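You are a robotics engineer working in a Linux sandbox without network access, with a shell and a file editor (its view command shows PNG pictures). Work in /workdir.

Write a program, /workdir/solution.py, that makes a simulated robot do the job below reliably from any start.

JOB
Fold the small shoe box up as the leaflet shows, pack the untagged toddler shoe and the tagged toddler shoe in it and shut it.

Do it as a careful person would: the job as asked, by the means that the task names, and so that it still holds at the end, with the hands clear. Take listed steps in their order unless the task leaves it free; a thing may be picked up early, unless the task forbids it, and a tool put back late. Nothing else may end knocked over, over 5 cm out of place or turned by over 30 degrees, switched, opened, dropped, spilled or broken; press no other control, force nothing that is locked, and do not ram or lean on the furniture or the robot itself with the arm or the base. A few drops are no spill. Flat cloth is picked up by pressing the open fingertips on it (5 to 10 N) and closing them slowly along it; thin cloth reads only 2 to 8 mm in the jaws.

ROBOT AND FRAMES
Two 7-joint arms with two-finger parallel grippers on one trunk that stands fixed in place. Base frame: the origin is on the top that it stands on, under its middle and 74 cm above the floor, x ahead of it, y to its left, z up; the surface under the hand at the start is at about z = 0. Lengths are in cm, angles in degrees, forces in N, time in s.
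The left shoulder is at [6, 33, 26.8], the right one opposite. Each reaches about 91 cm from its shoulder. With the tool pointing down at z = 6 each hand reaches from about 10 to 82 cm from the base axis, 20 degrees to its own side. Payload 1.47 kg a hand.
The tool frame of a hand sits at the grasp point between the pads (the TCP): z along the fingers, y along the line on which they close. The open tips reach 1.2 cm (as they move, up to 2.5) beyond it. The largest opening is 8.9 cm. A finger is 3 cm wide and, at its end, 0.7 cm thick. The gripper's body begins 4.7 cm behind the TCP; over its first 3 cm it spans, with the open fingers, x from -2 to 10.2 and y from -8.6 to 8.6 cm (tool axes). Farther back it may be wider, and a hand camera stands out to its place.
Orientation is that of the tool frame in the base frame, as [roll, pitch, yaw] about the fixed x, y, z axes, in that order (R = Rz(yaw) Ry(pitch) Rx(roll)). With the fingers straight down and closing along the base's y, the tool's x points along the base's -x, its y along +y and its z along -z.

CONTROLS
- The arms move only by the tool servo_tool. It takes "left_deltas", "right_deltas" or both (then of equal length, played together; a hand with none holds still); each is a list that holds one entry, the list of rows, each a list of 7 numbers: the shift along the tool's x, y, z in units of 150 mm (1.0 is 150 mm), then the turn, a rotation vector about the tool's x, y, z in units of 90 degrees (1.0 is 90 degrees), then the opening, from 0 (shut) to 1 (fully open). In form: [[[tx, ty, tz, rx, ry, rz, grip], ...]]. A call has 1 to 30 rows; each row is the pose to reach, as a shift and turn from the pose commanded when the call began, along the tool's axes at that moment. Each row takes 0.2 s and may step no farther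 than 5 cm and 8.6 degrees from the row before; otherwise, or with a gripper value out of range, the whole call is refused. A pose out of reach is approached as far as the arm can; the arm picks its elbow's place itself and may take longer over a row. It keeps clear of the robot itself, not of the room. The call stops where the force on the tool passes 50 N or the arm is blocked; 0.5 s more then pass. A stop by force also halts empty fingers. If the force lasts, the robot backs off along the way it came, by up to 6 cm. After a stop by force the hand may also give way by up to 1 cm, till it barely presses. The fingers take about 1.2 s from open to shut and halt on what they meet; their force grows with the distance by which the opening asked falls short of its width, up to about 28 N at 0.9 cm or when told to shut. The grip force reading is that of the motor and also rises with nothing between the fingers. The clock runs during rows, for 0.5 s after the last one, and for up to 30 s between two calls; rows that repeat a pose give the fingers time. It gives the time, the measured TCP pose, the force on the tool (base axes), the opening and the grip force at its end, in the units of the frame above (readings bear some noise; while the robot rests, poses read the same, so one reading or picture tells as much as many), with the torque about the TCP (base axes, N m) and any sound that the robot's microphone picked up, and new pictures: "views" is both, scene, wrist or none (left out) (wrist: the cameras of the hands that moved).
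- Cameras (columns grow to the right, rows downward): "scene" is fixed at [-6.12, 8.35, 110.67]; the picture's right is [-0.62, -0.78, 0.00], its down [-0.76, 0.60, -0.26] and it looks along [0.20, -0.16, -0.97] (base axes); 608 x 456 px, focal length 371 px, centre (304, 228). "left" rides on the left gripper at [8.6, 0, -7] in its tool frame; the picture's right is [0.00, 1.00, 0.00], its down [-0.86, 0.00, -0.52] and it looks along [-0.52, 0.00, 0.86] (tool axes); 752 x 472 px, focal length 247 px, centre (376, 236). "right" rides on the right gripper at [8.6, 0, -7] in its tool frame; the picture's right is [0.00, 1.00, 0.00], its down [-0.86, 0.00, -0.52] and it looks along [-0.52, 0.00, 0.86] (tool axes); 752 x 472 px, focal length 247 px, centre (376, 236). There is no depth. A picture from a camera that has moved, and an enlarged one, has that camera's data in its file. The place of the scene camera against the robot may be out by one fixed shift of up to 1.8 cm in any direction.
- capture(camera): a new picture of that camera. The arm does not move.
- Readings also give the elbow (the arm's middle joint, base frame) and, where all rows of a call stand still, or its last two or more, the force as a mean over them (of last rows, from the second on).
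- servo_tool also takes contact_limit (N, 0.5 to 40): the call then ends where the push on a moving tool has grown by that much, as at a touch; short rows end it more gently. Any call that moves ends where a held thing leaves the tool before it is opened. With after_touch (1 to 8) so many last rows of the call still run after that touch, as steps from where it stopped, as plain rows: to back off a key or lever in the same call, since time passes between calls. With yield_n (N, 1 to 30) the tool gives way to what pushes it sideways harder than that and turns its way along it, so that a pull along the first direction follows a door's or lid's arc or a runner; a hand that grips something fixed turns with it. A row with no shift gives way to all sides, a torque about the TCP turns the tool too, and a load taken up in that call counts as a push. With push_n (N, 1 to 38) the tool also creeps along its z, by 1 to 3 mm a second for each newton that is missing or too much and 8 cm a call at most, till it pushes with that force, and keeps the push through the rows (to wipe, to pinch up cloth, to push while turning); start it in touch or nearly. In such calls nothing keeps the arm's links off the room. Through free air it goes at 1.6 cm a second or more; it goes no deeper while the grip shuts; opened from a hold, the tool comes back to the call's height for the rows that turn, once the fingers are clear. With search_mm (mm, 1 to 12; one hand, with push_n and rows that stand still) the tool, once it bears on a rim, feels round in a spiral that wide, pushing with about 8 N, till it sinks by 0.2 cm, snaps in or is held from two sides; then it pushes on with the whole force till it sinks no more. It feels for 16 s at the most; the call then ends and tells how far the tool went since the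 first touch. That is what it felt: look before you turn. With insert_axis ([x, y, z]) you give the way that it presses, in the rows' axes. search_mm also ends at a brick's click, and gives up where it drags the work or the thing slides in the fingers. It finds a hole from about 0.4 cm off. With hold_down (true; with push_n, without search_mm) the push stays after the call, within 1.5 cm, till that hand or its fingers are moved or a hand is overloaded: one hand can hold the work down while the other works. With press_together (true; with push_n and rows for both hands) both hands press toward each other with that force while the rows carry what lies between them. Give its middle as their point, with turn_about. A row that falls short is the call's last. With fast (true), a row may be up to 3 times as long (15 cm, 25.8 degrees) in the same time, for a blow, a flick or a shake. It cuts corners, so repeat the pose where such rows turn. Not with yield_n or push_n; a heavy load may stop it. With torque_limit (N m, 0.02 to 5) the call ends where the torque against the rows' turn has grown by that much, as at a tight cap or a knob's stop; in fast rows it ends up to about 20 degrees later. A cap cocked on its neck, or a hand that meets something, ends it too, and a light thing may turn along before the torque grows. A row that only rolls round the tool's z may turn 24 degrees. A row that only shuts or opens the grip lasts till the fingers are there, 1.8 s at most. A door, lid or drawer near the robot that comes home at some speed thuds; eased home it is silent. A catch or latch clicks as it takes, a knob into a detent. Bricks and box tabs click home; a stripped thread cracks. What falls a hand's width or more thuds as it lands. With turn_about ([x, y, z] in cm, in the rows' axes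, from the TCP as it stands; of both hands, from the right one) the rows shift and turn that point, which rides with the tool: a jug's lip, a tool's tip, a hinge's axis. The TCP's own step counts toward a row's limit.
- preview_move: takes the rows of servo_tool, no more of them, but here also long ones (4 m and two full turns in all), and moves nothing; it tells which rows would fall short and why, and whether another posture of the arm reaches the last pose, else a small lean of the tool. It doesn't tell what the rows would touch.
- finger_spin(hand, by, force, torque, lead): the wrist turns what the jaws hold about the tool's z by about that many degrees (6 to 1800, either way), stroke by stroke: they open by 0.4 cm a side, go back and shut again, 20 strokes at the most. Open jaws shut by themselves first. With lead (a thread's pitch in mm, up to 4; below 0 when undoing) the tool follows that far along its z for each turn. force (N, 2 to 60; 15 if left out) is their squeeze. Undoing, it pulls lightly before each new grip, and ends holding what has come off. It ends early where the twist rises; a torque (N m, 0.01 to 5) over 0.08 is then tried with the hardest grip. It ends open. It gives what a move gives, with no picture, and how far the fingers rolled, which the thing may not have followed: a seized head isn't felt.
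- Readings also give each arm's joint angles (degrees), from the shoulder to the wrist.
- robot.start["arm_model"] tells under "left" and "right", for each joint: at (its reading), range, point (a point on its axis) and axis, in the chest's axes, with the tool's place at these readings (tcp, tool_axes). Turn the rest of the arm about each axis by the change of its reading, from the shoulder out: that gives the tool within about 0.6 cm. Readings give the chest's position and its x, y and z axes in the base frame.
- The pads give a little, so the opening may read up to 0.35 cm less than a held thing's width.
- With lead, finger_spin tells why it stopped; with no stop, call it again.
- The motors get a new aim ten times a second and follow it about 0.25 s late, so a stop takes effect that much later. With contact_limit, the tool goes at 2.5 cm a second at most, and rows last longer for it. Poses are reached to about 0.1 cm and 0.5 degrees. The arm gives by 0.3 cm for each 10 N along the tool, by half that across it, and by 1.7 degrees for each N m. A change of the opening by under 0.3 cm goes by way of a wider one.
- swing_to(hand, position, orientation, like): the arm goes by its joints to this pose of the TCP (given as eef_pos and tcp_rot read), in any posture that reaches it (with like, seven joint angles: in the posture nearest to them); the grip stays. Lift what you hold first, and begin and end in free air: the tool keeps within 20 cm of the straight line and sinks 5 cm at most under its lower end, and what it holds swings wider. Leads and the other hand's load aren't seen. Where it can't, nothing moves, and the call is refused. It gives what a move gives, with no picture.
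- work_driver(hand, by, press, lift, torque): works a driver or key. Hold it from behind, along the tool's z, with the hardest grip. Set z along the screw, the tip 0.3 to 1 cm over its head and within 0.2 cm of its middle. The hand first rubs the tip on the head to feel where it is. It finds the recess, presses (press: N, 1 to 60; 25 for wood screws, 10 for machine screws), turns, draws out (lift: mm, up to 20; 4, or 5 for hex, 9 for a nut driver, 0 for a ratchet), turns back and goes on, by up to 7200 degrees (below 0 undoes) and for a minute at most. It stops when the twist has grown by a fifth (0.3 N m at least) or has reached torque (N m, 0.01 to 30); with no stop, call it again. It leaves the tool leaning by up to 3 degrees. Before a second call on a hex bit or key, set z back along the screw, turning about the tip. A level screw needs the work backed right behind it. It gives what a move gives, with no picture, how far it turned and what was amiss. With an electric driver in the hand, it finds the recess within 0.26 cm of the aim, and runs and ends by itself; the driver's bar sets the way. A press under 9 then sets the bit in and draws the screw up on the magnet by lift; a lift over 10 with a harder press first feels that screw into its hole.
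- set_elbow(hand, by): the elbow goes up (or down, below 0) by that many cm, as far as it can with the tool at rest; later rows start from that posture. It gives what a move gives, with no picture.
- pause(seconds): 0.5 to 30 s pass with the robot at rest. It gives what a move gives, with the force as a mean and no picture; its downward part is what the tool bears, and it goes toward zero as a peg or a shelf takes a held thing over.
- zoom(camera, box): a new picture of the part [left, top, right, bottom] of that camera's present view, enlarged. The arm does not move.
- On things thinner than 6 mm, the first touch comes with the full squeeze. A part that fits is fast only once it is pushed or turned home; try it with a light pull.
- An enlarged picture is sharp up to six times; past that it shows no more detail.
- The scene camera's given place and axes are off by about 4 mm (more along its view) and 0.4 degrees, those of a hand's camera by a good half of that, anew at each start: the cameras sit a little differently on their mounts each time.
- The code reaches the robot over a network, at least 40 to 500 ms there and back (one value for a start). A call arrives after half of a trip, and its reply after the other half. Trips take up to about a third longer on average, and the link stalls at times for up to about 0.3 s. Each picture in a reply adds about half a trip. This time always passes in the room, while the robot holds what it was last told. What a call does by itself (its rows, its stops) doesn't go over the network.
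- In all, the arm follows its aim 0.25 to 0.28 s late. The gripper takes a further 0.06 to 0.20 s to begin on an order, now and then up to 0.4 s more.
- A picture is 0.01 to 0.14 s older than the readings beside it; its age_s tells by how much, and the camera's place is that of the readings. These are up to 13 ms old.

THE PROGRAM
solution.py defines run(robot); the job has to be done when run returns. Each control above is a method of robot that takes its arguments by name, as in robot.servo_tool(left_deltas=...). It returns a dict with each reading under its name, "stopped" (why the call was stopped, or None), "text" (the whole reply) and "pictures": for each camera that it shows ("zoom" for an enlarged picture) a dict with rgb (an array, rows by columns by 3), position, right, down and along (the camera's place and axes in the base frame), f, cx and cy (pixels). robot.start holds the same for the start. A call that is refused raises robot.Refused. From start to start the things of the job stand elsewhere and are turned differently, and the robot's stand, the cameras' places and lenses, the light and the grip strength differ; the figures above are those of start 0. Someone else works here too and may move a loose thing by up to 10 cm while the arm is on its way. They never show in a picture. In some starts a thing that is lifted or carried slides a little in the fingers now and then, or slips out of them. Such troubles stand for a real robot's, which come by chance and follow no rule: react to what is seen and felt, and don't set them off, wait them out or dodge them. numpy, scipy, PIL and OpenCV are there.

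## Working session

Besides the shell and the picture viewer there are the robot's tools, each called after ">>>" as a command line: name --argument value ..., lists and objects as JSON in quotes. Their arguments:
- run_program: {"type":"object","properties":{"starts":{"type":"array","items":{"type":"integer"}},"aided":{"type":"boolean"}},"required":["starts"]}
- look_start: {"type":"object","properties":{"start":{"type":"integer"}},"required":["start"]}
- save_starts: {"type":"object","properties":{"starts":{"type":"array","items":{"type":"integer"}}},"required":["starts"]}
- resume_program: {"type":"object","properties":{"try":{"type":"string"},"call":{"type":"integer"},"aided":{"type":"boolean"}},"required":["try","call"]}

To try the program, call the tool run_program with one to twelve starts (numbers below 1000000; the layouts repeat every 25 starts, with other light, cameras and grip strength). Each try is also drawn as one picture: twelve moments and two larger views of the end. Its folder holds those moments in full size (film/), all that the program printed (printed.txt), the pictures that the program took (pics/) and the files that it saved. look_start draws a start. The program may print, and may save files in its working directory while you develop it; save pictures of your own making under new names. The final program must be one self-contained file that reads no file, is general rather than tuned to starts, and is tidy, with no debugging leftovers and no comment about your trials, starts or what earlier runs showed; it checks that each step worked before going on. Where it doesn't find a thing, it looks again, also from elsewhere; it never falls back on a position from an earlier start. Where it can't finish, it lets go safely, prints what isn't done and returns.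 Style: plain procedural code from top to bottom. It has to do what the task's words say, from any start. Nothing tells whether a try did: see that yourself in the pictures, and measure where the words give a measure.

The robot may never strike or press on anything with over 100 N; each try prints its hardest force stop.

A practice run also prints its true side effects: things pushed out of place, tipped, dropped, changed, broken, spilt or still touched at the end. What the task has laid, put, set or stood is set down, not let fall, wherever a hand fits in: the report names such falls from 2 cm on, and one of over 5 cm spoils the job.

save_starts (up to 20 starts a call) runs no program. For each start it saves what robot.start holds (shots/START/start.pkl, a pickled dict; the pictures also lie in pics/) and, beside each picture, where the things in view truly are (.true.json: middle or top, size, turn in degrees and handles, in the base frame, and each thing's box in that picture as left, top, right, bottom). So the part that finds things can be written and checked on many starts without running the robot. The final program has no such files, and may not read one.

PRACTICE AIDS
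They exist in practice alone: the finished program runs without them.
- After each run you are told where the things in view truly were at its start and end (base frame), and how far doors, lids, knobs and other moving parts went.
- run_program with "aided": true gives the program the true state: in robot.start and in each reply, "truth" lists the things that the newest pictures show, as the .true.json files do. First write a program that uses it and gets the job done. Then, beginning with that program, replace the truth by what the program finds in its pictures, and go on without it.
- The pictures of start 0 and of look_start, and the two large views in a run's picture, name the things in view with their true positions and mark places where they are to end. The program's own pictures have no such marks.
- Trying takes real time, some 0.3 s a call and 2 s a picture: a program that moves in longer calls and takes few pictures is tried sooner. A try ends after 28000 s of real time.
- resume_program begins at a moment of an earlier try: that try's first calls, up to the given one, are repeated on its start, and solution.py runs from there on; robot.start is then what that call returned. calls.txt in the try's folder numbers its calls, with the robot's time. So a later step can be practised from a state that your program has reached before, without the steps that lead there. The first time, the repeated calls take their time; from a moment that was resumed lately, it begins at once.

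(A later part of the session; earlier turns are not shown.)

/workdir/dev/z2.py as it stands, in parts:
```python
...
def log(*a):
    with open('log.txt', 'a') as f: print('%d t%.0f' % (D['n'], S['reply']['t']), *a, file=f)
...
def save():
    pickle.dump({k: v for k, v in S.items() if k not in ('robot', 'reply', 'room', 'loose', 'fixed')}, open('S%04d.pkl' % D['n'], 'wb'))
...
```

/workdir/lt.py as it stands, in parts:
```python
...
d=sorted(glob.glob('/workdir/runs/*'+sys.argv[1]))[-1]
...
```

View /workdir/runs/066_start43/film.png

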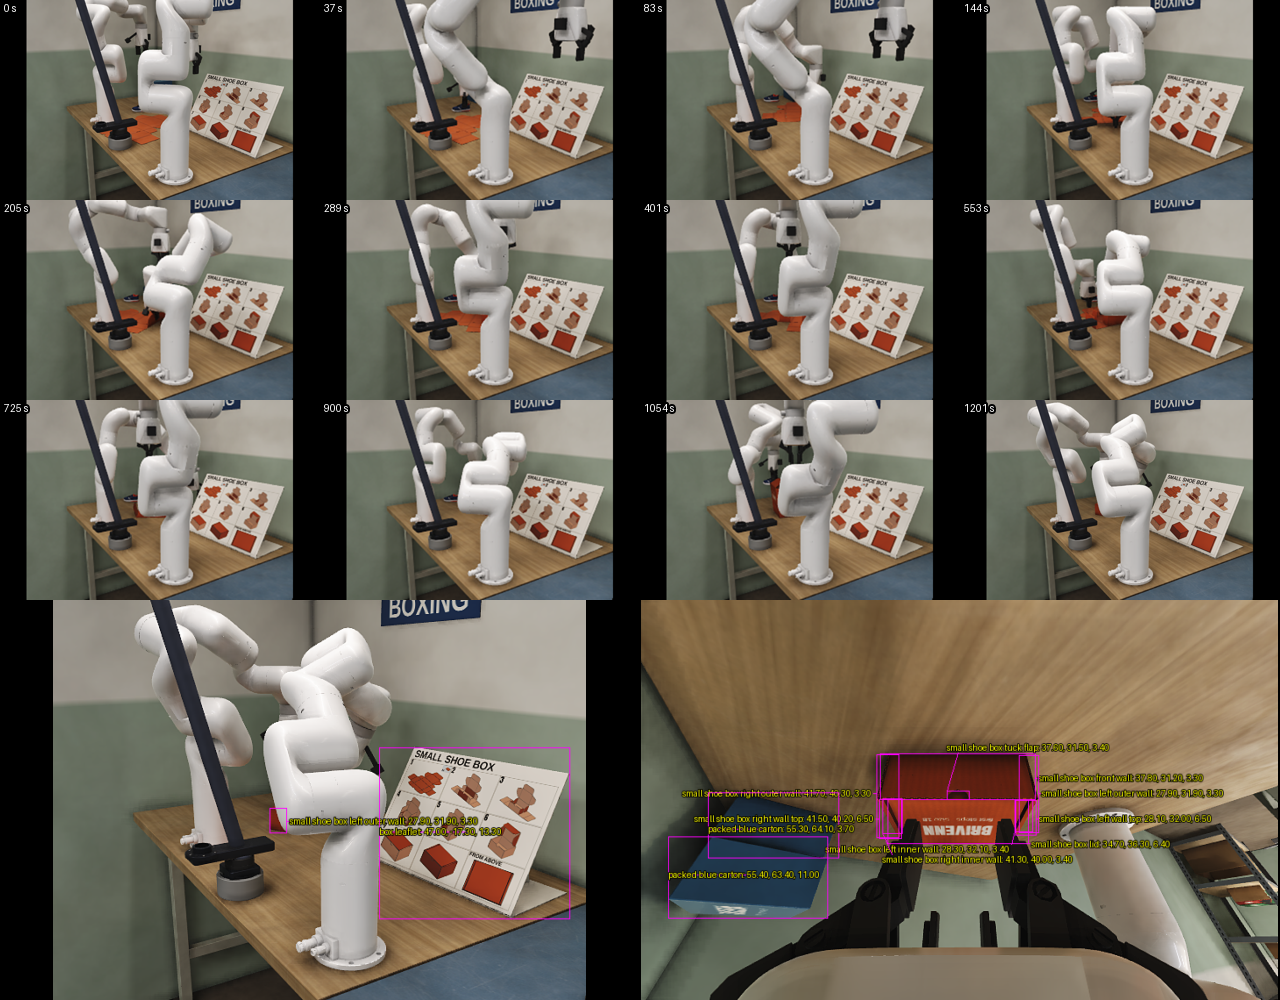

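```bash
cd /workdir && cat b.sh && cat src/5_main.py && sed -n '/^def check_prop/,/^def [a-z_]*(.*/p' src/4_steps.py | head -40 && grep -n "^def " src/4_steps.py | tr '\n' ' ' | cut -c1-2500
```

```text
#!/bin/bash
# ./b.sh        dev build with logger;  ./b.sh final   clean build;  ./b.sh rN.py  dev build + resume script
cd /workdir; cat src/[1-5]_*.py > solution.py
[ "$1" != final ] && cat dev/z2.py >> solution.py
[ -n "$1" ] && [ "$1" != final ] && cat dev/$1 >> solution.py
python3 -m py_compile solution.py && wc -l solution.py


# ---------------------------------------------------------------- making room

NEAREST = 12                # the box is not taken nearer to the table's edge than this x


def legs(start, ends, n=12):
    """Straight ways from one place to others."""
    d = np.c_[ends[:, :2] - start[:2], wrap(ends[:, 2] - start[2])]
    return start + d[:, None] * np.linspace(0, 1, n)[:, None]


def towing(q, path, flat):
    """The poses of the hand along ways of the thing that it moves. A flat blank lags behind the finger's turn."""
    P, R = placed(path.reshape(-1, 3), q[0][None], q[1][None])
    R = rot(Z, (path - path[..., :1, :])[..., 2].ravel() * .5 * flat) @ R[:, 0]
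    return P.reshape(path.shape), R.reshape(*path.shape, 3)


def drag_room(options, pts, start, ends):
    """Margin of moving a thing with these points from start to each of the ends, and the way of the hand for it."""
    path = legs(start, ends)
    room = A(*[card_room(leg, pts) for leg in path])
    limit = (room - 1.3 - min(room[0, 0] - 2, 0) * np.maximum(1 - np.arange(12) / 4, 0)).min(1, initial=1.5)
    best, how = np.full(len(ends), -99.), np.empty(len(ends), object)
    for q, keys in options:
        for h in HANDS:
            for swivel in (0, -30, 30):
                first = path_room(h, *placed(start[None], A(keys[0][0], q[0]), A(keys[0][1], q[1])), keys[0][2], swivel)[0]
                k = np.flatnonzero(np.minimum(limit, first) > np.maximum(best + .3, -2))
                if not len(k):
                    continue
                P, R = towing(q, path[k], not keys[0][2])
                m = np.minimum(np.minimum(limit[k], first), path_room(h, P, R, keys[0][2], swivel)[0])
                if not keys[0][2]:      # it turns only while it slides
                    m = np.minimum(m, 2 + (1.6 * norm(P[:, -1] - P[:, 0])[:, 0] - np.abs(path[k, -1, 2] - start[2])) / 8)
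                up = m > best[k] + .3
                best[k[up]], how[k[up]] = m[up], dict(work=(h, q, keys, swivel))
    return best, how


def drag(way, end):
    """Move the box by a pinched wall or, while it is flat, under a pressing finger."""
    path = legs(S['place'], end[None])[0]
    park(other(way[0]), way_balls(way, path[::3]))
    if way[2][0][2]:
        h, q = pinch(way)
        go(h, *[world(raised(q, .25), place) for place in path], v=1.5, w=4, hold=1, contact_limit=8)
        grip(h, min(.35, way[2][1][2]))
        S['place'] = end
    else:
        h, q = approach(way)
        go(h, world(raised(q, .3)), v=2, hold=1, sync=True)
        go(h, (None,), hold=5, push_n=7)
        q = raised(q, S[h][0][2] - q[0][2]) if abs(S[h][0][2] - q[0][2]) < 1 else q
        go(h, *zip(*towing(q, path, True)), v=1, w=3, push_n=7)
        S['place'] = path[0] + (path[-1] - path[0]) * .7
    lift(h, 9)
    look()


def free_places(pts, n):
    """Up to n places at which the card has room, some of them near its present one."""
    places = np.r_[S['place'] + RANDOM.normal(0, (5, 5, 25), (600, 3)), RANDOM.uniform((NEAREST, -25, -180), (52, 50, 180), (24000, 3))]
    room = np.concatenate([card_room(part, pts[::2]) for part in np.split(places, 20)])
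    return places[(room > 0) & (places[:, 0] > NEAREST)][:n]


def good_places(step):
    """The places with the most room for a step, and their margins."""
    places, m = S['place'][None], judge(step, S['place'][None])[0]
    for k in range(18):
        more = places[np.argsort(-m)[:60], None] + RANDOM.normal(0, (1.5, 1.5, 6), (min(len(m), 60), 4, 3))
        more = more[more[..., 0] > NEAREST] if k % 3 else free_places(step[0], 1500)
        places, m = np.r_[places, more], np.r_[m, judge(step, more)[0]]
        if k % 3 == 2 and (m > .9).sum() > 25 - 1.5 * k:
            break
    k = np.argsort(-np.minimum(m, 2) + RANDOM.uniform(0, .8, len(m)))[:250]
    k = k[m[k] >= min(0, m.max() - .4)]
    return places[k], np.minimum(m[k], 2)


def effort(start, ends):
    return norm(np.diff(legs(start, ends, 2), axis=1)[:, 0] * (1, 1, .3))[:, 0]


def route(steps, handles):
    """The stops of a way on which the box gets to where the first of the steps can be done, and as many
    after it as may be; and the margin that is to be had on it."""
    goals, m = good_places(steps[0])
    later, going, pts = 0, m, card_points(S['fold'])
    for step in steps[1:]:
        going = np.clip(judge(step, goals)[0], 0, np.maximum(going, 0))
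        later = later + going / 4
    free = free_places(pts, 900)
    free = free[np.argsort(-np.minimum(card_room(free, pts), 3) - RANDOM.uniform(0, 1, len(free)))[:300]]
    stops, n = np.r_[goals, free, S['place'][None]], len(goals)
    room, paths, novel, k = np.r_[np.full(len(stops) - 1, -99.), 3], [[]] * len(stops), 30, -1
    ahead = np.min([effort(goal, stops) for goal in goals[np.argsort(-m)[:20]]], 0)
    for attempt in range(30):
        ends = np.flatnonzero(room[:None if attempt else n] < min(room[k], .5) - .2)
        via = np.minimum(drag_room(handles, pts, stops[k], stops[ends])[0], room[k])
        for j, margin in zip(ends, via):
            if margin > room[j] + .2:
                room[j], paths[j] = margin, paths[k] + [stops[j]]
        worth = np.minimum(m, room[:n] + .5)
        if worth.max() > min(.7, m.max() - .3):
            break
        if attempt:
            novel = np.minimum(novel, effort(stops[k], stops))
            k = np.argmax(15 * np.minimum(room, .5) + novel - ahead / 3 - 99 * (novel < 2))
    k = np.argmax(worth + later * (room[:n] > 0) - effort(S['place'], goals) / (30 if handles is FLAT_HANDLES else 90))
    return worth[k], paths[k]


def box_handles():
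    """The grips by which the box can be moved as it is now."""
    fold = S['fold']
    if any(map(in_box, S['shoes'])):
        return RIM_HANDLES
    if fold.get('front', 0) < 55:
        return FLAT_HANDLES
    return FRONT_HANDLES + [way for s in (1, -1) if fold.get(('wing', s), 0) > 78 and fold.get('back', 0) < 10 for way in wing_handles(s)]


def arrange(steps):
    """The ways of the two hands for the first of the steps, after moving the box if there is no room."""
    set_room()
    handles = box_handles()
    for routes in range(8, -1, -1):
        m, how = judge(steps[0], S['place'][None])
        if m[0] > .4 or not routes:
            break
        margin, stops = route(steps, handles)
        if margin < m[0] + .5 and m[0] > -1.5:
            break
        for stop in stops:
            room, way = drag_room(handles, card_points(S['fold']), S['place'], stop[None])
            if room[0] < -1.5:
                break
            drag(way[0]['work'], stop)
    if m[0] < -1.5:
        raise Again('no room to work on the box')
    for way in filter(None, how[0].values()):
        park(other(way[0]), way_balls(way))
    return how[0]


# ---------------------------------------------------------------- the shoes

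def take(way, shoe):
    h, q, keys, swivel = way
    place = shoe['place']
    park(other(h), way_balls(way, place[None]))
    shoe['barred'] = [*shoe.get('barred', ())[-1:], q[1][:, 2]]     # if this try fails, the next one leans otherwise
    transfer(h, world(keys[0], place), swivel)
    go(h, world(keys[0], place), hold=1, sync=True)
    look_at_shoe(shoe, [snap(h)])
    set_room(shoe)
    if norm(S[h][0] - world(keys[0], shoe['place'])[0]) > 2.5 or abs(wrap(shoe['place'][2] - place[2])) > 20:
        shoe['barred'] = []
        raise Again('the shoe has been moved')
    go(h, world(keys[0], shoe['place']), world((*raised(q, 5)[:2], None), shoe['place']), v=2)
    go(h, world(keys[1], shoe['place']), v=1, hold=1, contact_limit=10)
    grip(h, .42, 0)
    grip(h, 0, 3)
    if not 2.2 < width(h) < 5.6:
        raise Again('the jaws missed the shoe')
    S['load'] = h


def set_down(h, *path, gap=2.5):
    """Lower a shoe along a path until it stands, let it go and draw back."""
    if not go(h, *path, v=.6, hold=1, contact_limit=7, feel=True) and width(h) > 1.5:
        short = S[h][0][2] - path[-1][0][2]
        if short > 2.4:
            raise Again('something lies under the shoe')
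        if norm(S[h][0] - path[-1][0] - short * Z) > .5:
            go(h, raised(S[h], .5), raised(path[-1], short + .5), raised(path[-1], short + .1), v=.6, hold=1)
    if width(h) < 1.5:
        raise Again('the shoe slipped')
    S['load'] = None
    grip(h, (width(h) + gap) / OPEN, 3)
    go(h, (S[h][0] - 4 * S[h][1][:, 2],), v=1)


def work_centre(step):
    """Where the box will have to lie for a step, once the shoes are out of the way."""
    shoes, S['shoes'] = S['shoes'], []
    set_room()
    centre = np.median(good_places(step)[0][:, :2], 0)
    S['shoes'] = shoes
    set_room()
    return centre


def better_spot(shoe):
    """A place where a shoe is out of the way and can be taken with the hand upright, and the way of the
    hand that takes it there; None if it had better stay."""
    pts = shoe_points(np.zeros(3), shoe['roll']) + 1.5 * Z
    spots = RANDOM.uniform((9, -70, -180), (58, 75, 180), (4000, 3))
    flat = placed(S['place'][None], card_points(S['fold']))[0, :, :2]
    i = np.int32(spots[:, :2] - CORNER[:2])
    keep = (distances(S['table'])[i[:, 0], i[:, 1]] < -7) & (card_room(spots, pts) > 3) & (norm(spots[:, None, :2] - flat).min((1, 2)) > 9)
    spots = np.r_[shoe['place'][None], spots[keep]]
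    handy = np.max([m for h in HANDS for m, _, _ in ways(h, spots, shoe_grips(shoe))], 0)
    worth = 5 * np.minimum(handy, 1) + np.minimum(norm(spots[:, :2] - S['centre'])[:, 0], 36) / 3 * (not S['fold'].get('front'))
    k = np.argsort(-worth + norm(spots[:, :2] - spots[0, :2])[:, 0] / 30)[:300]
    leans = 0, 18, -18, 33, -33, 45, -45
    firm = shoe_grips(shoe, leans, (0, 15, -15, 25, -25))
    toe = [(pose((-2, 0, 1.6), q[1], .5), [raised(low, 12), low]) for q, _ in firm for low in [(pose((-2, 0, 1.6), q[1], .5)[0], q[1], .85)]]
    for grips, enough in ((firm, .2), (toe + shoe_grips(shoe, leans, (34, -34)), 0), (firm + toe + shoe_grips(shoe, leans, (34, -34, 45, -45)), -1)):
        grips = [g for g in grips if all(g[0][1][:, 2] @ axis < cos(12) for axis in shoe.get('barred', ()))]
        room, how = drag_room(grips, pts, spots[0], spots[k])
        score = worth[k] + 8 * np.minimum(room - .5, 0) - effort(spots[0], spots[k]) / 50
        best = np.argmax(score)
        if worth[k].max() < worth[0] + .7:
            break
        if score[best] > worth[0] + .7 and room[best] > enough:
            return spots[k[best]], how[best]['work']


def move_aside(shoe):
    """Carry a shoe, just above the table, to a better spot. True if it needs none."""
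    set_room(shoe)
    end, way = better_spot(shoe) or (None, None)
    if way:
        h, q = way[0], (*way[1][:2], 0)
        park(other(h), way_balls(way, legs(shoe['place'], end[None], 4)[0]))
        take(way, shoe)
        go(h, *[world(raised(q, 1.5), place) for place in legs(shoe['place'], end[None])[0]], v=2, w=6)
        set_down(h, world(raised(q, -.1), end))
        shoe.update(place=end, barred=[])
        go(h, world((*way[2][0][:2], None), end), v=2, hold=1, sync=True)
        look_at_shoe(shoe, [snap(h)])
    set_room()
    return not way


def picks(shoe):
    """For each hand the ways in which it can take a shoe upright, the roomiest first."""
    set_room(shoe)
    found = sorted(((m[0], way) for h in HANDS for m, _, way in ways(h, shoe['place'][None], shoe_grips(shoe))), key=lambda f: -f[0])
    set_room()
    return {h: [way for m, way in found if way[0] == h and m > max(min(.5, found[0][0] - .3), -1.5)] for h in HANDS}


def packing_step(shoe, rear):
    return card_points(S['fold']), {h: packing_options(found[0][1], rear) if found else [] for h, found in picks(shoe).items()}, []


def wrist_roll(way, place):
    return reach(way[0], *world(way[2][0], place), way[3])[1]


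def pack(shoe):
    """Set a shoe into the free half of the box. True once it lies there."""
    lanes = [s['lane'] for s in S['shoes'] if 'lane' in s]
    if in_box(shoe):
        _, v, yaw = from_box(shoe)
        if abs(sin(yaw)) < .3 and (abs(v - lanes[0]) > 3.8 if lanes else abs(v) > 1.8):
            shoe['lane'] = v
            return True
    elif not move_aside(shoe):
        return False
    rear = not lanes or lanes[0] < 0
    later = [packing_step(s, False) for s in S['shoes'] if s is not shoe and 'lane' not in s]
    how = arrange([packing_step(shoe, rear), *later, closing_step()])['work']
    h, best = how[0], (-np.inf, None, None)
    for pick in picks(shoe)[h]:
        for m, _, way in ways(h, S['place'][None], packing_options(pick[1], rear)):
            best = max(best, (min(m[0], 1.5) - abs(wrist_roll(pick, shoe['place']) - wrist_roll(way, S['place'])) / 4, pick, way), key=lambda b: b[0])
    _, pick, way = best
    if not pick:
        raise Again('the shoe is out of reach')
    (heel, lane, path), source = way[1], world((*pick[2][0][:2], 0), shoe['place'])
    park(other(h), np.r_[way_balls(pick, shoe['place'][None]), way_balls(way)])
    take(pick, shoe)
    stand = S[h]
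    try:
        lift(h, 12)
        transfer(h, world(path[0]), way[3])
        go(h, world(path[0]), hold=1, sync=True)
        f = fit([snap(h)], S['place'], S['fold'])
        if f['wrong'] > max(25, .6 * f['right']) or norm((f['place'] - S['place']) * (1, 1, .2)) > 1.5:
            raise Again('the box has been moved')
        go(h, world(path[1]), v=1.5)
        set_down(h, *map(world, path[2:]), gap=.7)
    except Again:
        if width(h) > 1.5:
            lift(h, max(18 - S[h][0][2], 0))
            transfer(h, source, pick[3])
            go(h, raised(stand, 3), v=2)
            set_down(h, stand)
        raise
    go(h, world((*path[1][:2], None)), world((*path[0][:2], None)), v=2, hold=1, sync=True)
    views = [snap(h)]
    look(views=views)
    shoe['place'] = lane_place(lane) + (90 - 90 * heel) * Z
    if inside(views[0], shoe_points(shoe['place']), views[0]['blue']) < 3:
        raise Again('the shoe does not show in the box')
    shoe['lane'] = lane
    return True


# ---------------------------------------------------------------- the job

def folding_stages():
    """The creases in their order: name, the least angle that will do, the angles to be expected afterward,
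    the room that the step needs (card, working hand, holding hand), and the move with its arguments."""
    F = {'front': 84}
    stages = [('front', 68, F, (card_points(F, {'front': 150}), edge_options((-3, -5.7), (0, -1), 6.3), press_options((0, 1), (-3, 16, 15))),
               fold_over, ((0, -1), 6.3, 154))]
    for s in (1, -1):
        stages.append((('front ear', s), 70, {('front ear', s): 90}, (card_points(F), ear_options(s), front_holds(s, 5)), sweep_ear, (s,)))
    for s in (1, -1):
        holds = press_options((-s, 0), (-13 * s, 4, 0), (-5 * s, 8.3, 22), (-13 * s, 4, 15))
        stages.append((('back ear', s), 72, {('back ear', s): 92}, (card_points(F), edge_options((7.8 * s, 8.3), (s, 0), 5.4), holds),
                       fold_over, ((s, 0), 5.4, 160, 3.8)))
    for s in (-1, 1):
        up = {('inner', s): 87}
        stages.append((('inner', s), 62, up, (card_points(F, F | up), edge_options((14.7 * s, -2.3), (s, 0), 6.65), front_holds(s)),
                       fold_over, ((s, 0), 6.65, 160)))
        F = F | up
    G = F | {'tuck': 70, ('wing', 1): 90, ('wing', -1): 90}
    holds = press_options((0, -1), (0, 13.6, 25), (0, 13.6, 32))
    stages.append(('tuck', 50, {'tuck': 73}, (card_points(F, G), edge_options((0, 23.27), (0, 1), 6.1), holds), fold_over, ((0, 1), 6.1, 130)))
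    holds = press_options((-1, 0), (-11, 18.5, 0), (-11, 18.5, 15)) + press_options((0, -1), (-11, 18.5, 33))
    for s, holds in ((1, holds), (-1, wing_handles(1))):
        stages.append((('wing', s), 78, {('wing', s): 95}, (card_points(F, G), edge_options((7.25 * s, 17.9), (s, 0), 5.7), holds),
                       fold_over, ((s, 0), 5.7, 164, 3.8)))
    for s in (1, -1):
        half = {('outer', s): 40, ('inner', s): 43}
        shut = {('outer', s): 90, ('top', s): 90, ('inner', s): 90, 'back': 88, 'lid': -3, 'tuck': 61}
        stages.append((('outer', s), 22, half, (card_points(G), flap_options(s), front_holds(s)), raise_flap, (s,)))
        if s > 0:
            swept = [G | half | {'back': back} for back in (0, 15, 45, 90)]
            step = card_points(*swept), first_roll_options(s), prop_options(-s)
        else:
            step = card_points(G | half), roll_options(s), side_handles(-s)
        stages.append((('outer', s), 78, shut, step, roll_wall, (s,)))
        G = G | shut
    return stages


def make_fold(stages, goal):
    """Make a crease, after mending those that have sprung open or been pressed flat. True if it holds."""
    for k, (name, least, expected, _, move, arguments) in enumerate(stages[:goal + 1]):
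        mend = name[0] in ('front ear', 'inner', 'outer') and S['fold'].get(('outer', name[1]), 0) < 22
        unlocked = k == goal and move is roll_wall and S['clicks'] < 2
        if unlocked or S['fold'].get(name, 0) < (least if k == goal else (least - 8) * mend):
            how = arrange([stage[3] for stage in stages[k:k + 3]])
            S['expected'] = expected
            move(how, *arguments)
            look(S.pop('expected'))
            if S['fold'][name] < least:
                return False
    if move is roll_wall:
        if S['clicks'] < 2:
            return False
        if S['fold']['back'] < 60:
            raise Stuck('the side wall has missed the back ear')
        S['clicks'] = 0
        S['locked'] |= {(part, name[1]): 90 for part in ('outer', 'top', 'inner', 'front ear', 'back ear')}
        S['fold'] |= S['locked']
    return True


def closing_step():
    return card_points(S['fold']), lid_options(), guide_options()


def close():
    """Turn the wings in and shut the lid. True if it stays shut."""
    for s in (1, -1):
        if S['fold']['wing', s] < 93:
            push_wing(arrange([(card_points(S['fold']), wing_options(s), []), closing_step()]), s)
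            S['fold']['wing', s] = 95
            look()
    how = arrange([closing_step()])
    S['expected'] = {'lid': 92, 'tuck': 90}
    shut_lid(how)
    look(S.pop('expected'))
    if S['fold']['back'] + S['fold']['lid'] > 170 and S['fold']['tuck'] > 75:
        return True
    S['fold'].update({('wing', s): 90 for s in (1, -1)})
    return False


def persist(what, action, *arguments):
    """Repeat an action until it has worked, with a fresh look at everything after each mishap."""
    S['doing'] = what
    for _ in range(6):
        try:
            if S.pop('mishap', None):
                if S['load']:
                    arguments[0]['place'] = A(*measured(S['load'])[0][:2], 0)
                let_go()
                ears = {k: a for k, a in S['fold'].items() if k[0] == 'front ear' and k not in S['locked']}
                look(ears | S.pop('expected', {}))
                if action in (move_aside, pack):
                    look_at_shoe(*arguments, [])
            if action(*arguments):
                return
        except Again as mishap:
            S['mishap'] = str(mishap)
    raise Stuck(S.get('mishap', 'it did not hold'))


def run(robot):
    S.update(robot=robot, reply=robot.start, model=robot.start['arm_model'], clicks=0, load=None, holder=None, place=np.zeros(3), fold={}, locked={}, shoes=[],
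             mounts=np.zeros(12), doing='looking over the table')
    S['mounts known'] = np.diag([25.] * 12)
    for h in HANDS:
        S[h] = *measured(h), min(1., width(h) / OPEN)
    try:
        survey()
        stages = folding_stages()
        S['centre'] = work_centre(stages[1][3])
        for shoe in S['shoes']:
            persist('moving a shoe aside', move_aside, shoe)
        for k, stage in enumerate(stages):
            persist('folding the crease %s' % (stage[0],), make_fold, stages, k)
        for shoe, name in zip(S['shoes'], ('untagged', 'tagged')):
            persist('packing the %s shoe' % name, pack, shoe)
        persist('shutting the lid', close)
    except (Stuck, Again) as reason:
        let_go()
        print('Not done: the job stopped while %s (%s).' % (S['doing'], reason))
def check_prop(h, least=4):
    if force(h)[2] < least:
        raise Again('the finger slid off the back ear')


def raise_back(how, s):
5:def lowest(R): 10:def press_options(away, *spots): 21:def edge_options(crease, way, length): 31:def ear_pose(s, a, R, z=1.6): 37:def ear_options(s): 45:def front_holds(s, short=0): 52:def flap_pose(s, R, a, g=0): 56:def flap_options(s): 61:def prop_pose(s, a, R, clear=0): 67:def prop_options(s): 73:def jaw_pose(s, u, z, gap, lean=0): 83:def roll_options(s): 87:def tuck_options(s): 93:def first_roll_options(s): 98:def front_handle(u, s): 105:def wing_handles(s): 110:def side_handles(s, leans=(15, 25)): 116:def shoe_grips(shoe, leans=(0,), sways=(0,)): 123:def packing_pose(q, heel, v, z, roll): 129:def packing_options(q, rear): 136:def lid_point(a, along, down=0): 141:def comb_pose(point, lean, x, edge): 146:def lid_pose(x, a, lean=15, r=5.5, clear=0): 150:def lid_options(): 154:def guide_pose(x, v, z): 158:def guide_options(): 162:def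 wing_pose(s, R, u): 166:def wing_options(s): 180:def approach(way): 207:def let_go(): 218:def pinch(way): 228:def press(way): 239:def unpress(h): 248:def catch_edge(way, outward, length): 269:def fold_over(how, outward, length, top, r=4.3): 289:def sweep_ear(how, s, top=172): 299:def raise_flap(how, s): 310:def check_prop(h, least=4): 315:def raise_back(how, s): 336:def bend_lid_back(h, s): 348:def roll_wall(how, s): 382:def push_wing(how, s): 389:def shut_lid(how): 
```

```bash
cd /workdir && awk '$1>=470 && $1<=565' runs/066_start38/log.txt | cut -c1-220 | head -40; echo; python3 lt.py 066_start38 486 499 lr 2>&1 | cut -c1-200 | head -30; echo; grep -iE "stage" runs/066_start23/log.txt | tail -5 | cut -c1-120; ls runs/066_start23/pics | tail -12
```

```text
475 t911 look 33.6,9.5,78.7  r330 w17 d0.06
478 t916 arranged m2.2 [('l', 0), ('r', -30)] cpu4
484 t924   hover l 0.0,-0.0,0.0  r147 w3 d0.08
493 t937   hover r 0.1,-0.1,0.1  r141 w3 d0.07
497 t951 AGAIN the finger slid off the back ear make_fold>roll_wall>raise_back>check_prop
502 t957   view_of 32.0,7.9 32 r238 w145 d0.09
508 t967   view_of 32.0,7.9 35 r51 w180 d0.27
512 t975   view_of 32.0,7.9 38 r368 w113 d0.08
516 t984   view_of 28.0,8.0 41 r318 w113 d0.10
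520 t995 look 34.8,9.6,78.3  r322 w87 d0.09 front=97 tuck=80 fe-=76 i-=79
520 t995 arranged m2.2 [('l', 0), ('r', -30)] cpu0
525 t1003   view_of 28.0,10.8 32 r210 w125 d0.09
529 t1007   view_of 28.0,10.8 35 r255 w158 d0.14
533 t1015   view_of 28.0,10.8 38 r324 w133 d0.09
537 t1022   view_of 28.0,8.0 41 r300 w138 d0.10
541 t1028 look 35.0,9.4,77.5  r367 w104 d0.08 fe-=83
546 t1033   view_of 28.2,10.8 32 r210 w127 d0.09
550 t1037 look 35.0,9.4,77.6  r323 w94 d0.08
550 t1037   hover l 0.2,-0.2,-0.7  r323 w94 d0.08
558 t1052 AGAIN the box is not as it should be make_fold>roll_wall>raise_back>approach>approach
563 t1059   view_of 33.2,8.1 32 r247 w179 d0.10

486 t928 l9 l(3.9,-6.0,2.8) F(0,-0,-0) w1.7 r(-17.3,2.4,35.6) F(-1,-0,0) w2.7  
487 t930 l4 l(3.9,-5.7,3.2) F(0,0,0) w0.2 r(-17.3,2.4,35.6) F(-0,0,-0) w2.7  
488 t931 r1 l(4.0,-5.7,3.2) F(0,0,-0) w0.2 r(-17.3,2.4,35.6) F(-0,-0,0) w0.0  
489 t933 sw l(4.0,-5.7,3.2) F(-0,-1,-1) w0.2 r(-9.8,13.3,28.2) F(-0,-1,-0) w0.0  
490 t935 sw l(4.0,-5.7,3.2) F(-1,-0,1) w0.2 r(-6.9,17.6,19.1) F(0,-0,0) w0.0  
491 t936 sw l(3.9,-5.7,3.2) F(-0,-0,-1) w0.2 r(-10.6,13.4,8.7) F(0,1,0) w0.0  
492 t937 r2 l(3.9,-5.7,3.2) F(-0,-0,-1) w0.2 r(-10.6,13.4,8.7) F(1,-0,-1) w0.0  
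494 t940 r7 l(4.0,-5.7,3.2) F(-1,-1,1) w0.2 r(-10.7,13.2,1.6) F(1,-1,1) w0.0  
495 t943 r12 l(4.0,-6.0,3.3) F(1,-5,0) w0.2 r(-8.1,12.0,1.7) F(-1,4,2) w0.0  
496 t949 r29 l(3.9,-5.6,3.2) F(-0,-2,0) w0.2 r(-8.1,4.5,5.6) F(-0,0,5) w0.0  
497 t951 r5 l(3.9,-5.7,3.2) F(-0,-0,-0) w0.2 r(-8.1,4.0,5.1) F(-0,-0,-0) w0.0  
498 t953 l3 l(3.9,-5.7,3.2) F(-0,-0,-0) w2.2 r(-8.1,4.0,5.1) F(0,0,-0) w0.0  
499 t955 l7 l(4.0,-5.8,12.2) F(-0,-0,0) w2.2 r(-8.1,4.0,5.1) F(-0,-0,0) w0.0  

667_left.json
667_left.png
668_right.json
668_right.png
676_left.json
676_left.png
684_right.json
684_right.png
703_left.json
703_left.png
704_right.json
704_right.png
```

```bash
cd /workdir && sed -n '56,72p;83,97p;207,218p;310,381p' src/4_steps.py; for s in 23 24 39 40 41 42 43 44 45; do n=$(python3 - <<E
import json
L=[json.loads(l) for l in open('runs/066_start$s/log.jsonl')]
print(len(L))
E
); done; for s in 23 24 39 40 41 42 43 44 45; do echo -n "$s: "; python3 lt.py 066_start$s 380 720 lr 2>/dev/null | grep -A2 -E " r29 | r2[6-9] " | grep -E "r\(-8\.[0-9],[345]" | head -3 | sed -E 's/.*(r\(.*)/\1/' | tr '\n' ' '; echo; done
```

```text
def flap_options(s):
    return [(flap_pose(s, R, 0), [raised(q, 6), q, flap_pose(s, R, 78), raised(flap_pose(s, R, 45), 8)])
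            for R in [frame(-Z, -Y), frame(-Z, Y)][:1 + (s > 0)] for q in [raised(flap_pose(s, R, 0, .7), .8)]]


def prop_pose(s, a, R, clear=0):
    """The fingertips on the upper edge of a back ear, with the back wall raised by a."""
    aside = 2 * clear + 2 * cos(max(S['fold'].get(('back ear', s), 0), 90))
    return pose(A(7.75 * s, 5.7, .09) + rot(X, a) @ A(aside * s, 5.5 + 1.2 * clear, 1.7), R, 0, A(-.45, .7 * s, TIP))


def prop_options(s):
    """The hand leans out far enough for the wing and the tuck flap to pass it."""
    return [(R, [raised(prop_pose(s, 0, R, 1.2), 7), *[prop_pose(s, a, R) for a in (0, 45, 90, 102)]])
            for forward in (0, .12) for R in [frame((-.41 * s, forward, -1), s * X)]]


def roll_options(s):
    return [(s, [jaw_pose(s, *ROLL[k]) for k in (0, 1, 6, 11)])]


def tuck_options(s):
    """The rear edge of the shut fingers before and behind the place of the upright lid's tuck flap."""
    return [(None, [pose((u * s, v, 16.3), frame((-s * sin(out), sin(5), -cos(5)), -Y), 0, A(-1.5, 0, TIP)) for v in (-4, 10.5)])
            for u in (4, 2) for out in (0, 12)]


def first_roll_options(s):
    q, keys = front_handle(4 * s, s)
    return [(q, keys + roll_options(s)[0][1])]


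def let_go():
    """Open the jaws a little where they hold card, and draw the hands back from the table."""
    S['load'] = S['holder'] = None
    for h in HANDS:
        S[h] = *measured(h), S[h][2]
        if S[h][0][2] < 15:
            if .12 < width(h) < 1.5 or width(h) > S[h][2] * OPEN + .3:
                go(h, (None, None, (width(h) + 2) / OPEN), hold=2, feel=True)
            go(h, (S[h][0] - 9 * S[h][1][:, 2],), v=1.5, hold=1, sync=True, feel=True)


def pinch(way):
def check_prop(h, least=4):
    if force(h)[2] < least:
        raise Again('the finger slid off the back ear')


def raise_back(how, s):
    """Stand the back wall up by its ear on side s, and hold the box down there."""
    b, q = pinch(how['work'])
    h, R = approach(how['aid'])
    angles = np.linspace(max(S['fold'].get('back', 0) - 5, 0), 90, 10)
    start, beside = prop_pose(s, angles[0], R), prop_pose(s, angles[0], R, 1.2)
    go(h, world(raised(beside, 7)), world(beside), v=1.5, hold=1)
    go(h, world((start[0] + 1.3 * rot(X, angles[0]) @ Y, R, 0)), world(start), v=.4, hold=1)
    S['fold']['back'] = 37          # where it springs back to, unless a side wall comes to hold it
    go(h, *[world(prop_pose(s, a, R)) for a in angles[1:]], v=.4, hold=2)
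    seat, ahead = world(prop_pose(s, 90, R))[0], rot(Z, S['place'][2]) @ -Y
    for _ in range(8):              # a crease that is bent for the first time needs 1 cm more to come upright
        short, missing = .25 + (angles[0] < 20) - (measured(h)[0] - seat) @ ahead, 15 - force(h)[2]
        if short > .15 or missing > 3:
            go(h, (S[h][0] + np.clip(short, -.15, .6) * ahead - max(missing, 0) / 28 * Z,), v=.25, hold=2)
            check_prop(h, 1.5)
    S['holder'] = h, 15
    grip(b, .35)
    lift(b, 7)


def bend_lid_back(h, s):
    """Where there is room, push the lid back by its tuck flap, so that its wing stays out of the way of the roll."""
    holder = body(other(h), joints(other(h)))
    room, way = max(((min(m[0], apart(balls, holder).min(), 1.5), way) for m, balls, way in ways(h, S['place'][None], tuck_options(s))),
                    key=lambda found: found[0])
    if room > 0:
        approach(way)
        go(h, world(way[2][1]), v=1, hold=5)
        go(h, world(way[2][0]), v=2, hold=1, sync=True)
        S['fold'].update(back=85, lid=-5)


def roll_wall(how, s):
    """Roll the inner wall over the ears, close the jaws on it and press the tabs home with the palm."""
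    if s > 0:
        raise_back(how, -s)
    else:
        press(how['aid'])
        bend_lid_back(how['work'][0], s)
    h, loose = how['work'][0], S['fold']['back']
    S['fold']['back'] = 89 if s > 0 else loose
    try:
        approach((h, s, roll_options(s)[0][1], how['work'][3]))
    finally:
        S['fold']['back'] = loose

    def at(*k):
        return world(jaw_pose(s, *k))
    go(h, at(*ROLL[1]), v=2, hold=1)
    for keys, v, hold in ((ROLL[2:7], .6, 1), (ROLL[7:9], .4, 2), (ROLL[9:], .5, 1)):
        if s > 0:
            check_prop(other(h))
        go(h, *[at(*k) for k in keys], v=v, hold=hold)
    go(h, at(7.25, 1.3, .5), v=.2, hold=4)
    jammed = force(h)[2] > 12 or width(h) > 1.5
    for z in np.arange(.5, -1, -.3):
        if jammed or S['clicks'] > 1 or force(h)[2] > 30:
            break
        if not go(h, at(7.25, z, .5), v=.15, hold=2, resume=False) and S['clicks'] < 2:
            bear_down()
    S['holder'], gap = None, width(h) + 1.6
    go(h, at(7.25, 1.1, .5), at(7.5 - gap / 2, 1.5, gap), v=.3, hold=2)
    go(h, (S[h][0] - 8 * S[h][1][:, 2],), v=2, hold=1)
    unpress(other(h))


23: 
24: 
39: 
40: 
41: 
42: 
43: 
44: 
45: 
```

```bash
cd /workdir && python3 - <<'E'
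import glob,numpy as np
from PIL import Image,ImageDraw
rows=[]
for s in (23,24,39,40,41,42,43,44,45):
    fs=sorted(glob.glob(f'runs/066_start{s}/pics/*.png'),key=lambda f:int(f.split('/')[-1].split('_')[0]))
    rows.append((s,[fs[-7],fs[-5],fs[-4],fs[-1]]))
W,H=300,188
im=Image.new('RGB',(W*4,H*9))
for i,(s,fs) in enumerate(rows):
    for j,f in enumerate(fs):
        p=Image.open(f).convert('RGB'); w,h=p.size
        p=p.crop((w*.2,h*.1,w*.8,h*.7)).resize((W,H)); ImageDraw.Draw(p).text((2,2),f'{s} '+f.split('/')[-1],fill=(255,255,0))
        im.paste(p,(j*W,i*H))
im.save('m.png')
E
```

```text
(no output)
```

View /workdir/m.png

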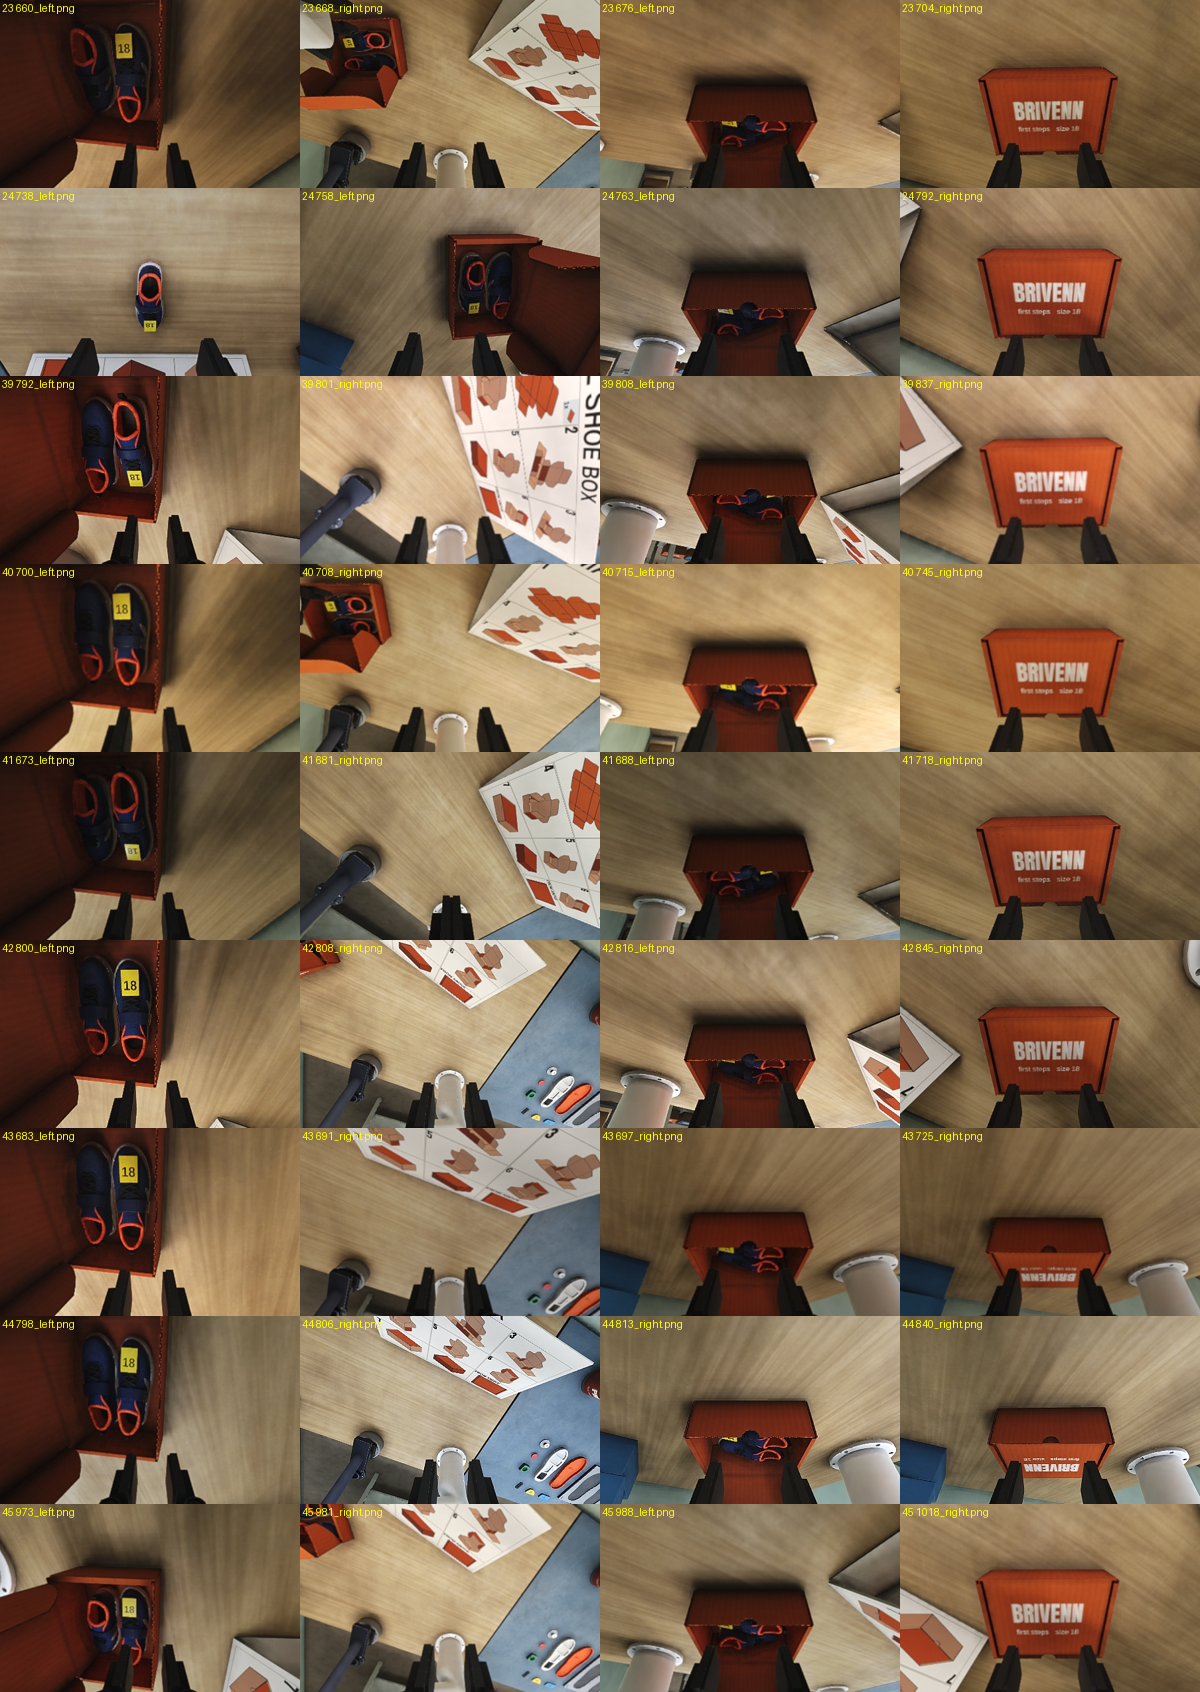

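```bash
cd /workdir && for s in 23 24 38 39 40 41 42 43 44 45; do echo "== $s"; python3 lt.py 066_start$s 380 760 lr 2>/dev/null | sed -E 's/ +/ /g' | awk '{n=0; for(i=1;i<=NF;i++){ if($i ~ /^[lr]\(-[789]\.[0-9],[345]\.[0-9],[456]\.[0-9]\)/){print $1,$3,$i,$(i+1)} }}' | head -5 | tr '\n' ';'; echo; done; awk '$1>=640 && $1<=760' runs/066_start45/log.txt | cut -c1-150 | head -24; python3 lt.py 066_start45 655 669 lr | cut -c1-120
```

```text
== 23

== 24

== 38

== 39

== 40

== 41

== 42

== 43

== 44

== 45

641 t1209   hover l 0.0,0.1,-0.0  r101 w16 d0.09
650 t1223   hover r -0.1,-0.1,0.2  r124 w2 d0.07
665 t1252   hover l 0.3,0.1,1.4  r36 w15 d0.21
668 t1263 AGAIN the finger slid off the back ear make_fold>roll_wall>check_prop
672 t1267   view_of 23.1,16.2 32 r25 w326 d0.19
676 t1274   view_of 23.1,16.2 35 r0 w125 d2.19
680 t1282 look 22.7,9.6,87.8  r346 w9 d0.06 back=43 w+=97 i+=59
680 t1282 drag l 4.0,-5.7,5.7 -> 29.6,16.6,89.2
687 t1299   hover l 0.1,0.0,0.1  r94 w7 d0.08
695 t1313 look 29.7,16.5,89.3  r239 w14 d0.06
695 t1313 arranged m1.8 [('l', 0), ('r', 0)] cpu4
699 t1318   hover l 0.1,0.1,0.2  r100 w2 d0.08
708 t1333   hover r -0.2,-0.0,0.0  r76 w7 d0.10
721 t1357   hover l 0.1,0.1,-0.3  r35 w11 d0.21
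728 t1378   stop servo_tool ['left_'] stopped in row 4 (left hand): the held thing left the tool; the commanded pose is now the measured one
728 t1378   heard click, click
734 t1384 look 29.1,16.9,84.2  r206 w3 d0.07 back=89 tuck=62 fe+=94 o+=88 t+=98 i+=89
734 t1384 == folding the crease ('outer', -1)
734 t1384 drag l 4.0,-5.7,5.7 -> 27.3,18.5,75.0
740 t1397   hover l 0.2,0.1,-0.4  r63 w1 d0.09
748 t1409 look 27.2,18.6,77.1  r217 w3 d0.06 front=90 fe+=90 t+=90
751 t1414 arranged m3.0 [('r', 0), ('l', 0)] cpu3
755 t1419   hover l -0.0,0.1,0.2  r61 w1 d0.10
655 t1238 r4 l(4.0,-5.8,3.3) F(-0,-3,-0) w0.2 r(-7.8,3.6,5.9) F(-2,0,11) w0.0  
656 t1239 r3 l(4.0,-5.8,3.3) F(-0,-3,-0) w0.2 r(-7.8,3.5,5.8) F(-2,0,11) w0.0  
657 t1240 r3 l(4.0,-5.8,3.3) F(-0,-3,0) w0.2 r(-7.8,3.4,5.7) F(-2,0,12) w0.0  
658 t1242 l3 l(4.0,-5.6,3.3) F(-0,-1,-0) w3.1 r(-7.8,3.4,5.7) F(-2,-0,11) w0.0  
659 t1243 l3 l(4.1,-5.6,10.3) F(0,1,-0) w3.1 r(-7.8,3.4,5.7) F(-1,-0,12) w0.0  
660 t1245 sw l(4.1,-9.8,14.0) F(-0,-0,0) w3.1 r(-7.8,3.4,5.7) F(-2,0,11) w0.0  
661 t1247 sw l(18.1,-5.5,14.5) F(0,0,-0) w3.1 r(-7.8,3.4,5.7) F(-1,-0,12) w0.0  
662 t1249 sw l(23.1,2.5,12.6) F(0,1,0) w3.1 r(-7.8,3.4,5.7) F(-2,-1,11) w0.0  
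663 t1250 l1 l(23.3,2.0,13.7) F(0,0,0) w8.8 r(-7.8,3.4,5.7) F(-1,-1,11) w0.0  
664 t1252 l2 l(23.2,1.9,13.8) F(-0,0,-0) w8.8 r(-7.8,3.4,5.7) F(-1,0,11) w0.0  
666 t1254 l6 l(23.3,2.0,5.8) F(-0,-0,-0) w8.8 r(-7.8,3.4,5.7) F(-1,-1,10) w0.0  
667 t1259 l23 l(11.9,1.9,6.5) F(5,0,5) w8.7 r(-7.8,3.4,5.6) F(-1,-0,11) w0.0  
668 t1263 l16 l(6.8,2.0,6.4) F(-0,-0,-0) w3.8 r(-8.0,3.7,5.0) F(-0,-0,-0) w0.0  
669 t1265 l8 l(10.0,-1.7,14.0) F(1,-0,-1) w3.8 r(-8.0,3.7,5.0) F(-0,0,0) w0.0  
```

```bash
cd /workdir && for s in 23 24 38 39 40 41 42 43 44 45; do echo "== $s $(grep -E 'hover r' runs/066_start$s/log.txt | wc -l)"; python3 lt.py 066_start$s 380 735 lr 2>/dev/null > /tmp/o.txt; python3 - <<'E'
import re
out=[]
for l in open('/tmp/o.txt'):
    for m in re.finditer(r'([lr])\((-[\d.]+),([-\d.]+),([-\d.]+)\) F\(([-\d]+),([-\d]+),([-\d]+)\) w0\.0',l):
        x,y,z=map(float,m.group(2,3,4))
        if -9<x<-7 and 2.5<y<5.2 and 4<z<6.6:
            s='%s %s,%s,%s F%s,%s,%s'%m.groups()
            if not out or out[-1][1].split(' F')[0]!=s.split(' F')[0]: out.append((l.split()[0],s))
print(' | '.join(a+' '+b for a,b in out[:8]))
E
done; python3 lt.py 066_start38 484 494 lr | cut -c1-110 | head -3; grep -E "be-|be\+" runs/066_start38/log.txt | cut -c1-130 | tail -4
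```

```text
== 23 17

== 24 16

== 38 13

== 39 16

== 40 17

== 41 17

== 42 16

== 43 15

== 44 19

== 45 19

485 t926 l5 l(3.9,-7.2,3.3) F(-1,-0,-1) w8.9 r(-17.3,2.4,35.6) F(-1,0,-0) w2.7  
486 t928 l9 l(3.9,-6.0,2.8) F(0,-0,-0) w1.7 r(-17.3,2.4,35.6) F(-1,-0,0) w2.7  
487 t930 l4 l(3.9,-5.7,3.2) F(0,0,0) w0.2 r(-17.3,2.4,35.6) F(-0,0,-0) w2.7  
174 t320 look 32.4,17.3,44.2  r329 w11 d0.05 be+=92
199 t368 look 32.4,17.4,43.6  r304 w13 d0.05 be-=93
581 t1096 look 35.6,9.7,78.9  r344 w89 d0.10 front=90 be+=97 o+=37 i+=36 be-=88
590 t1108 look 36.2,9.1,77.4  r270 w67 d0.08 front=98 tuck=74 fe-=89 be-=93
```

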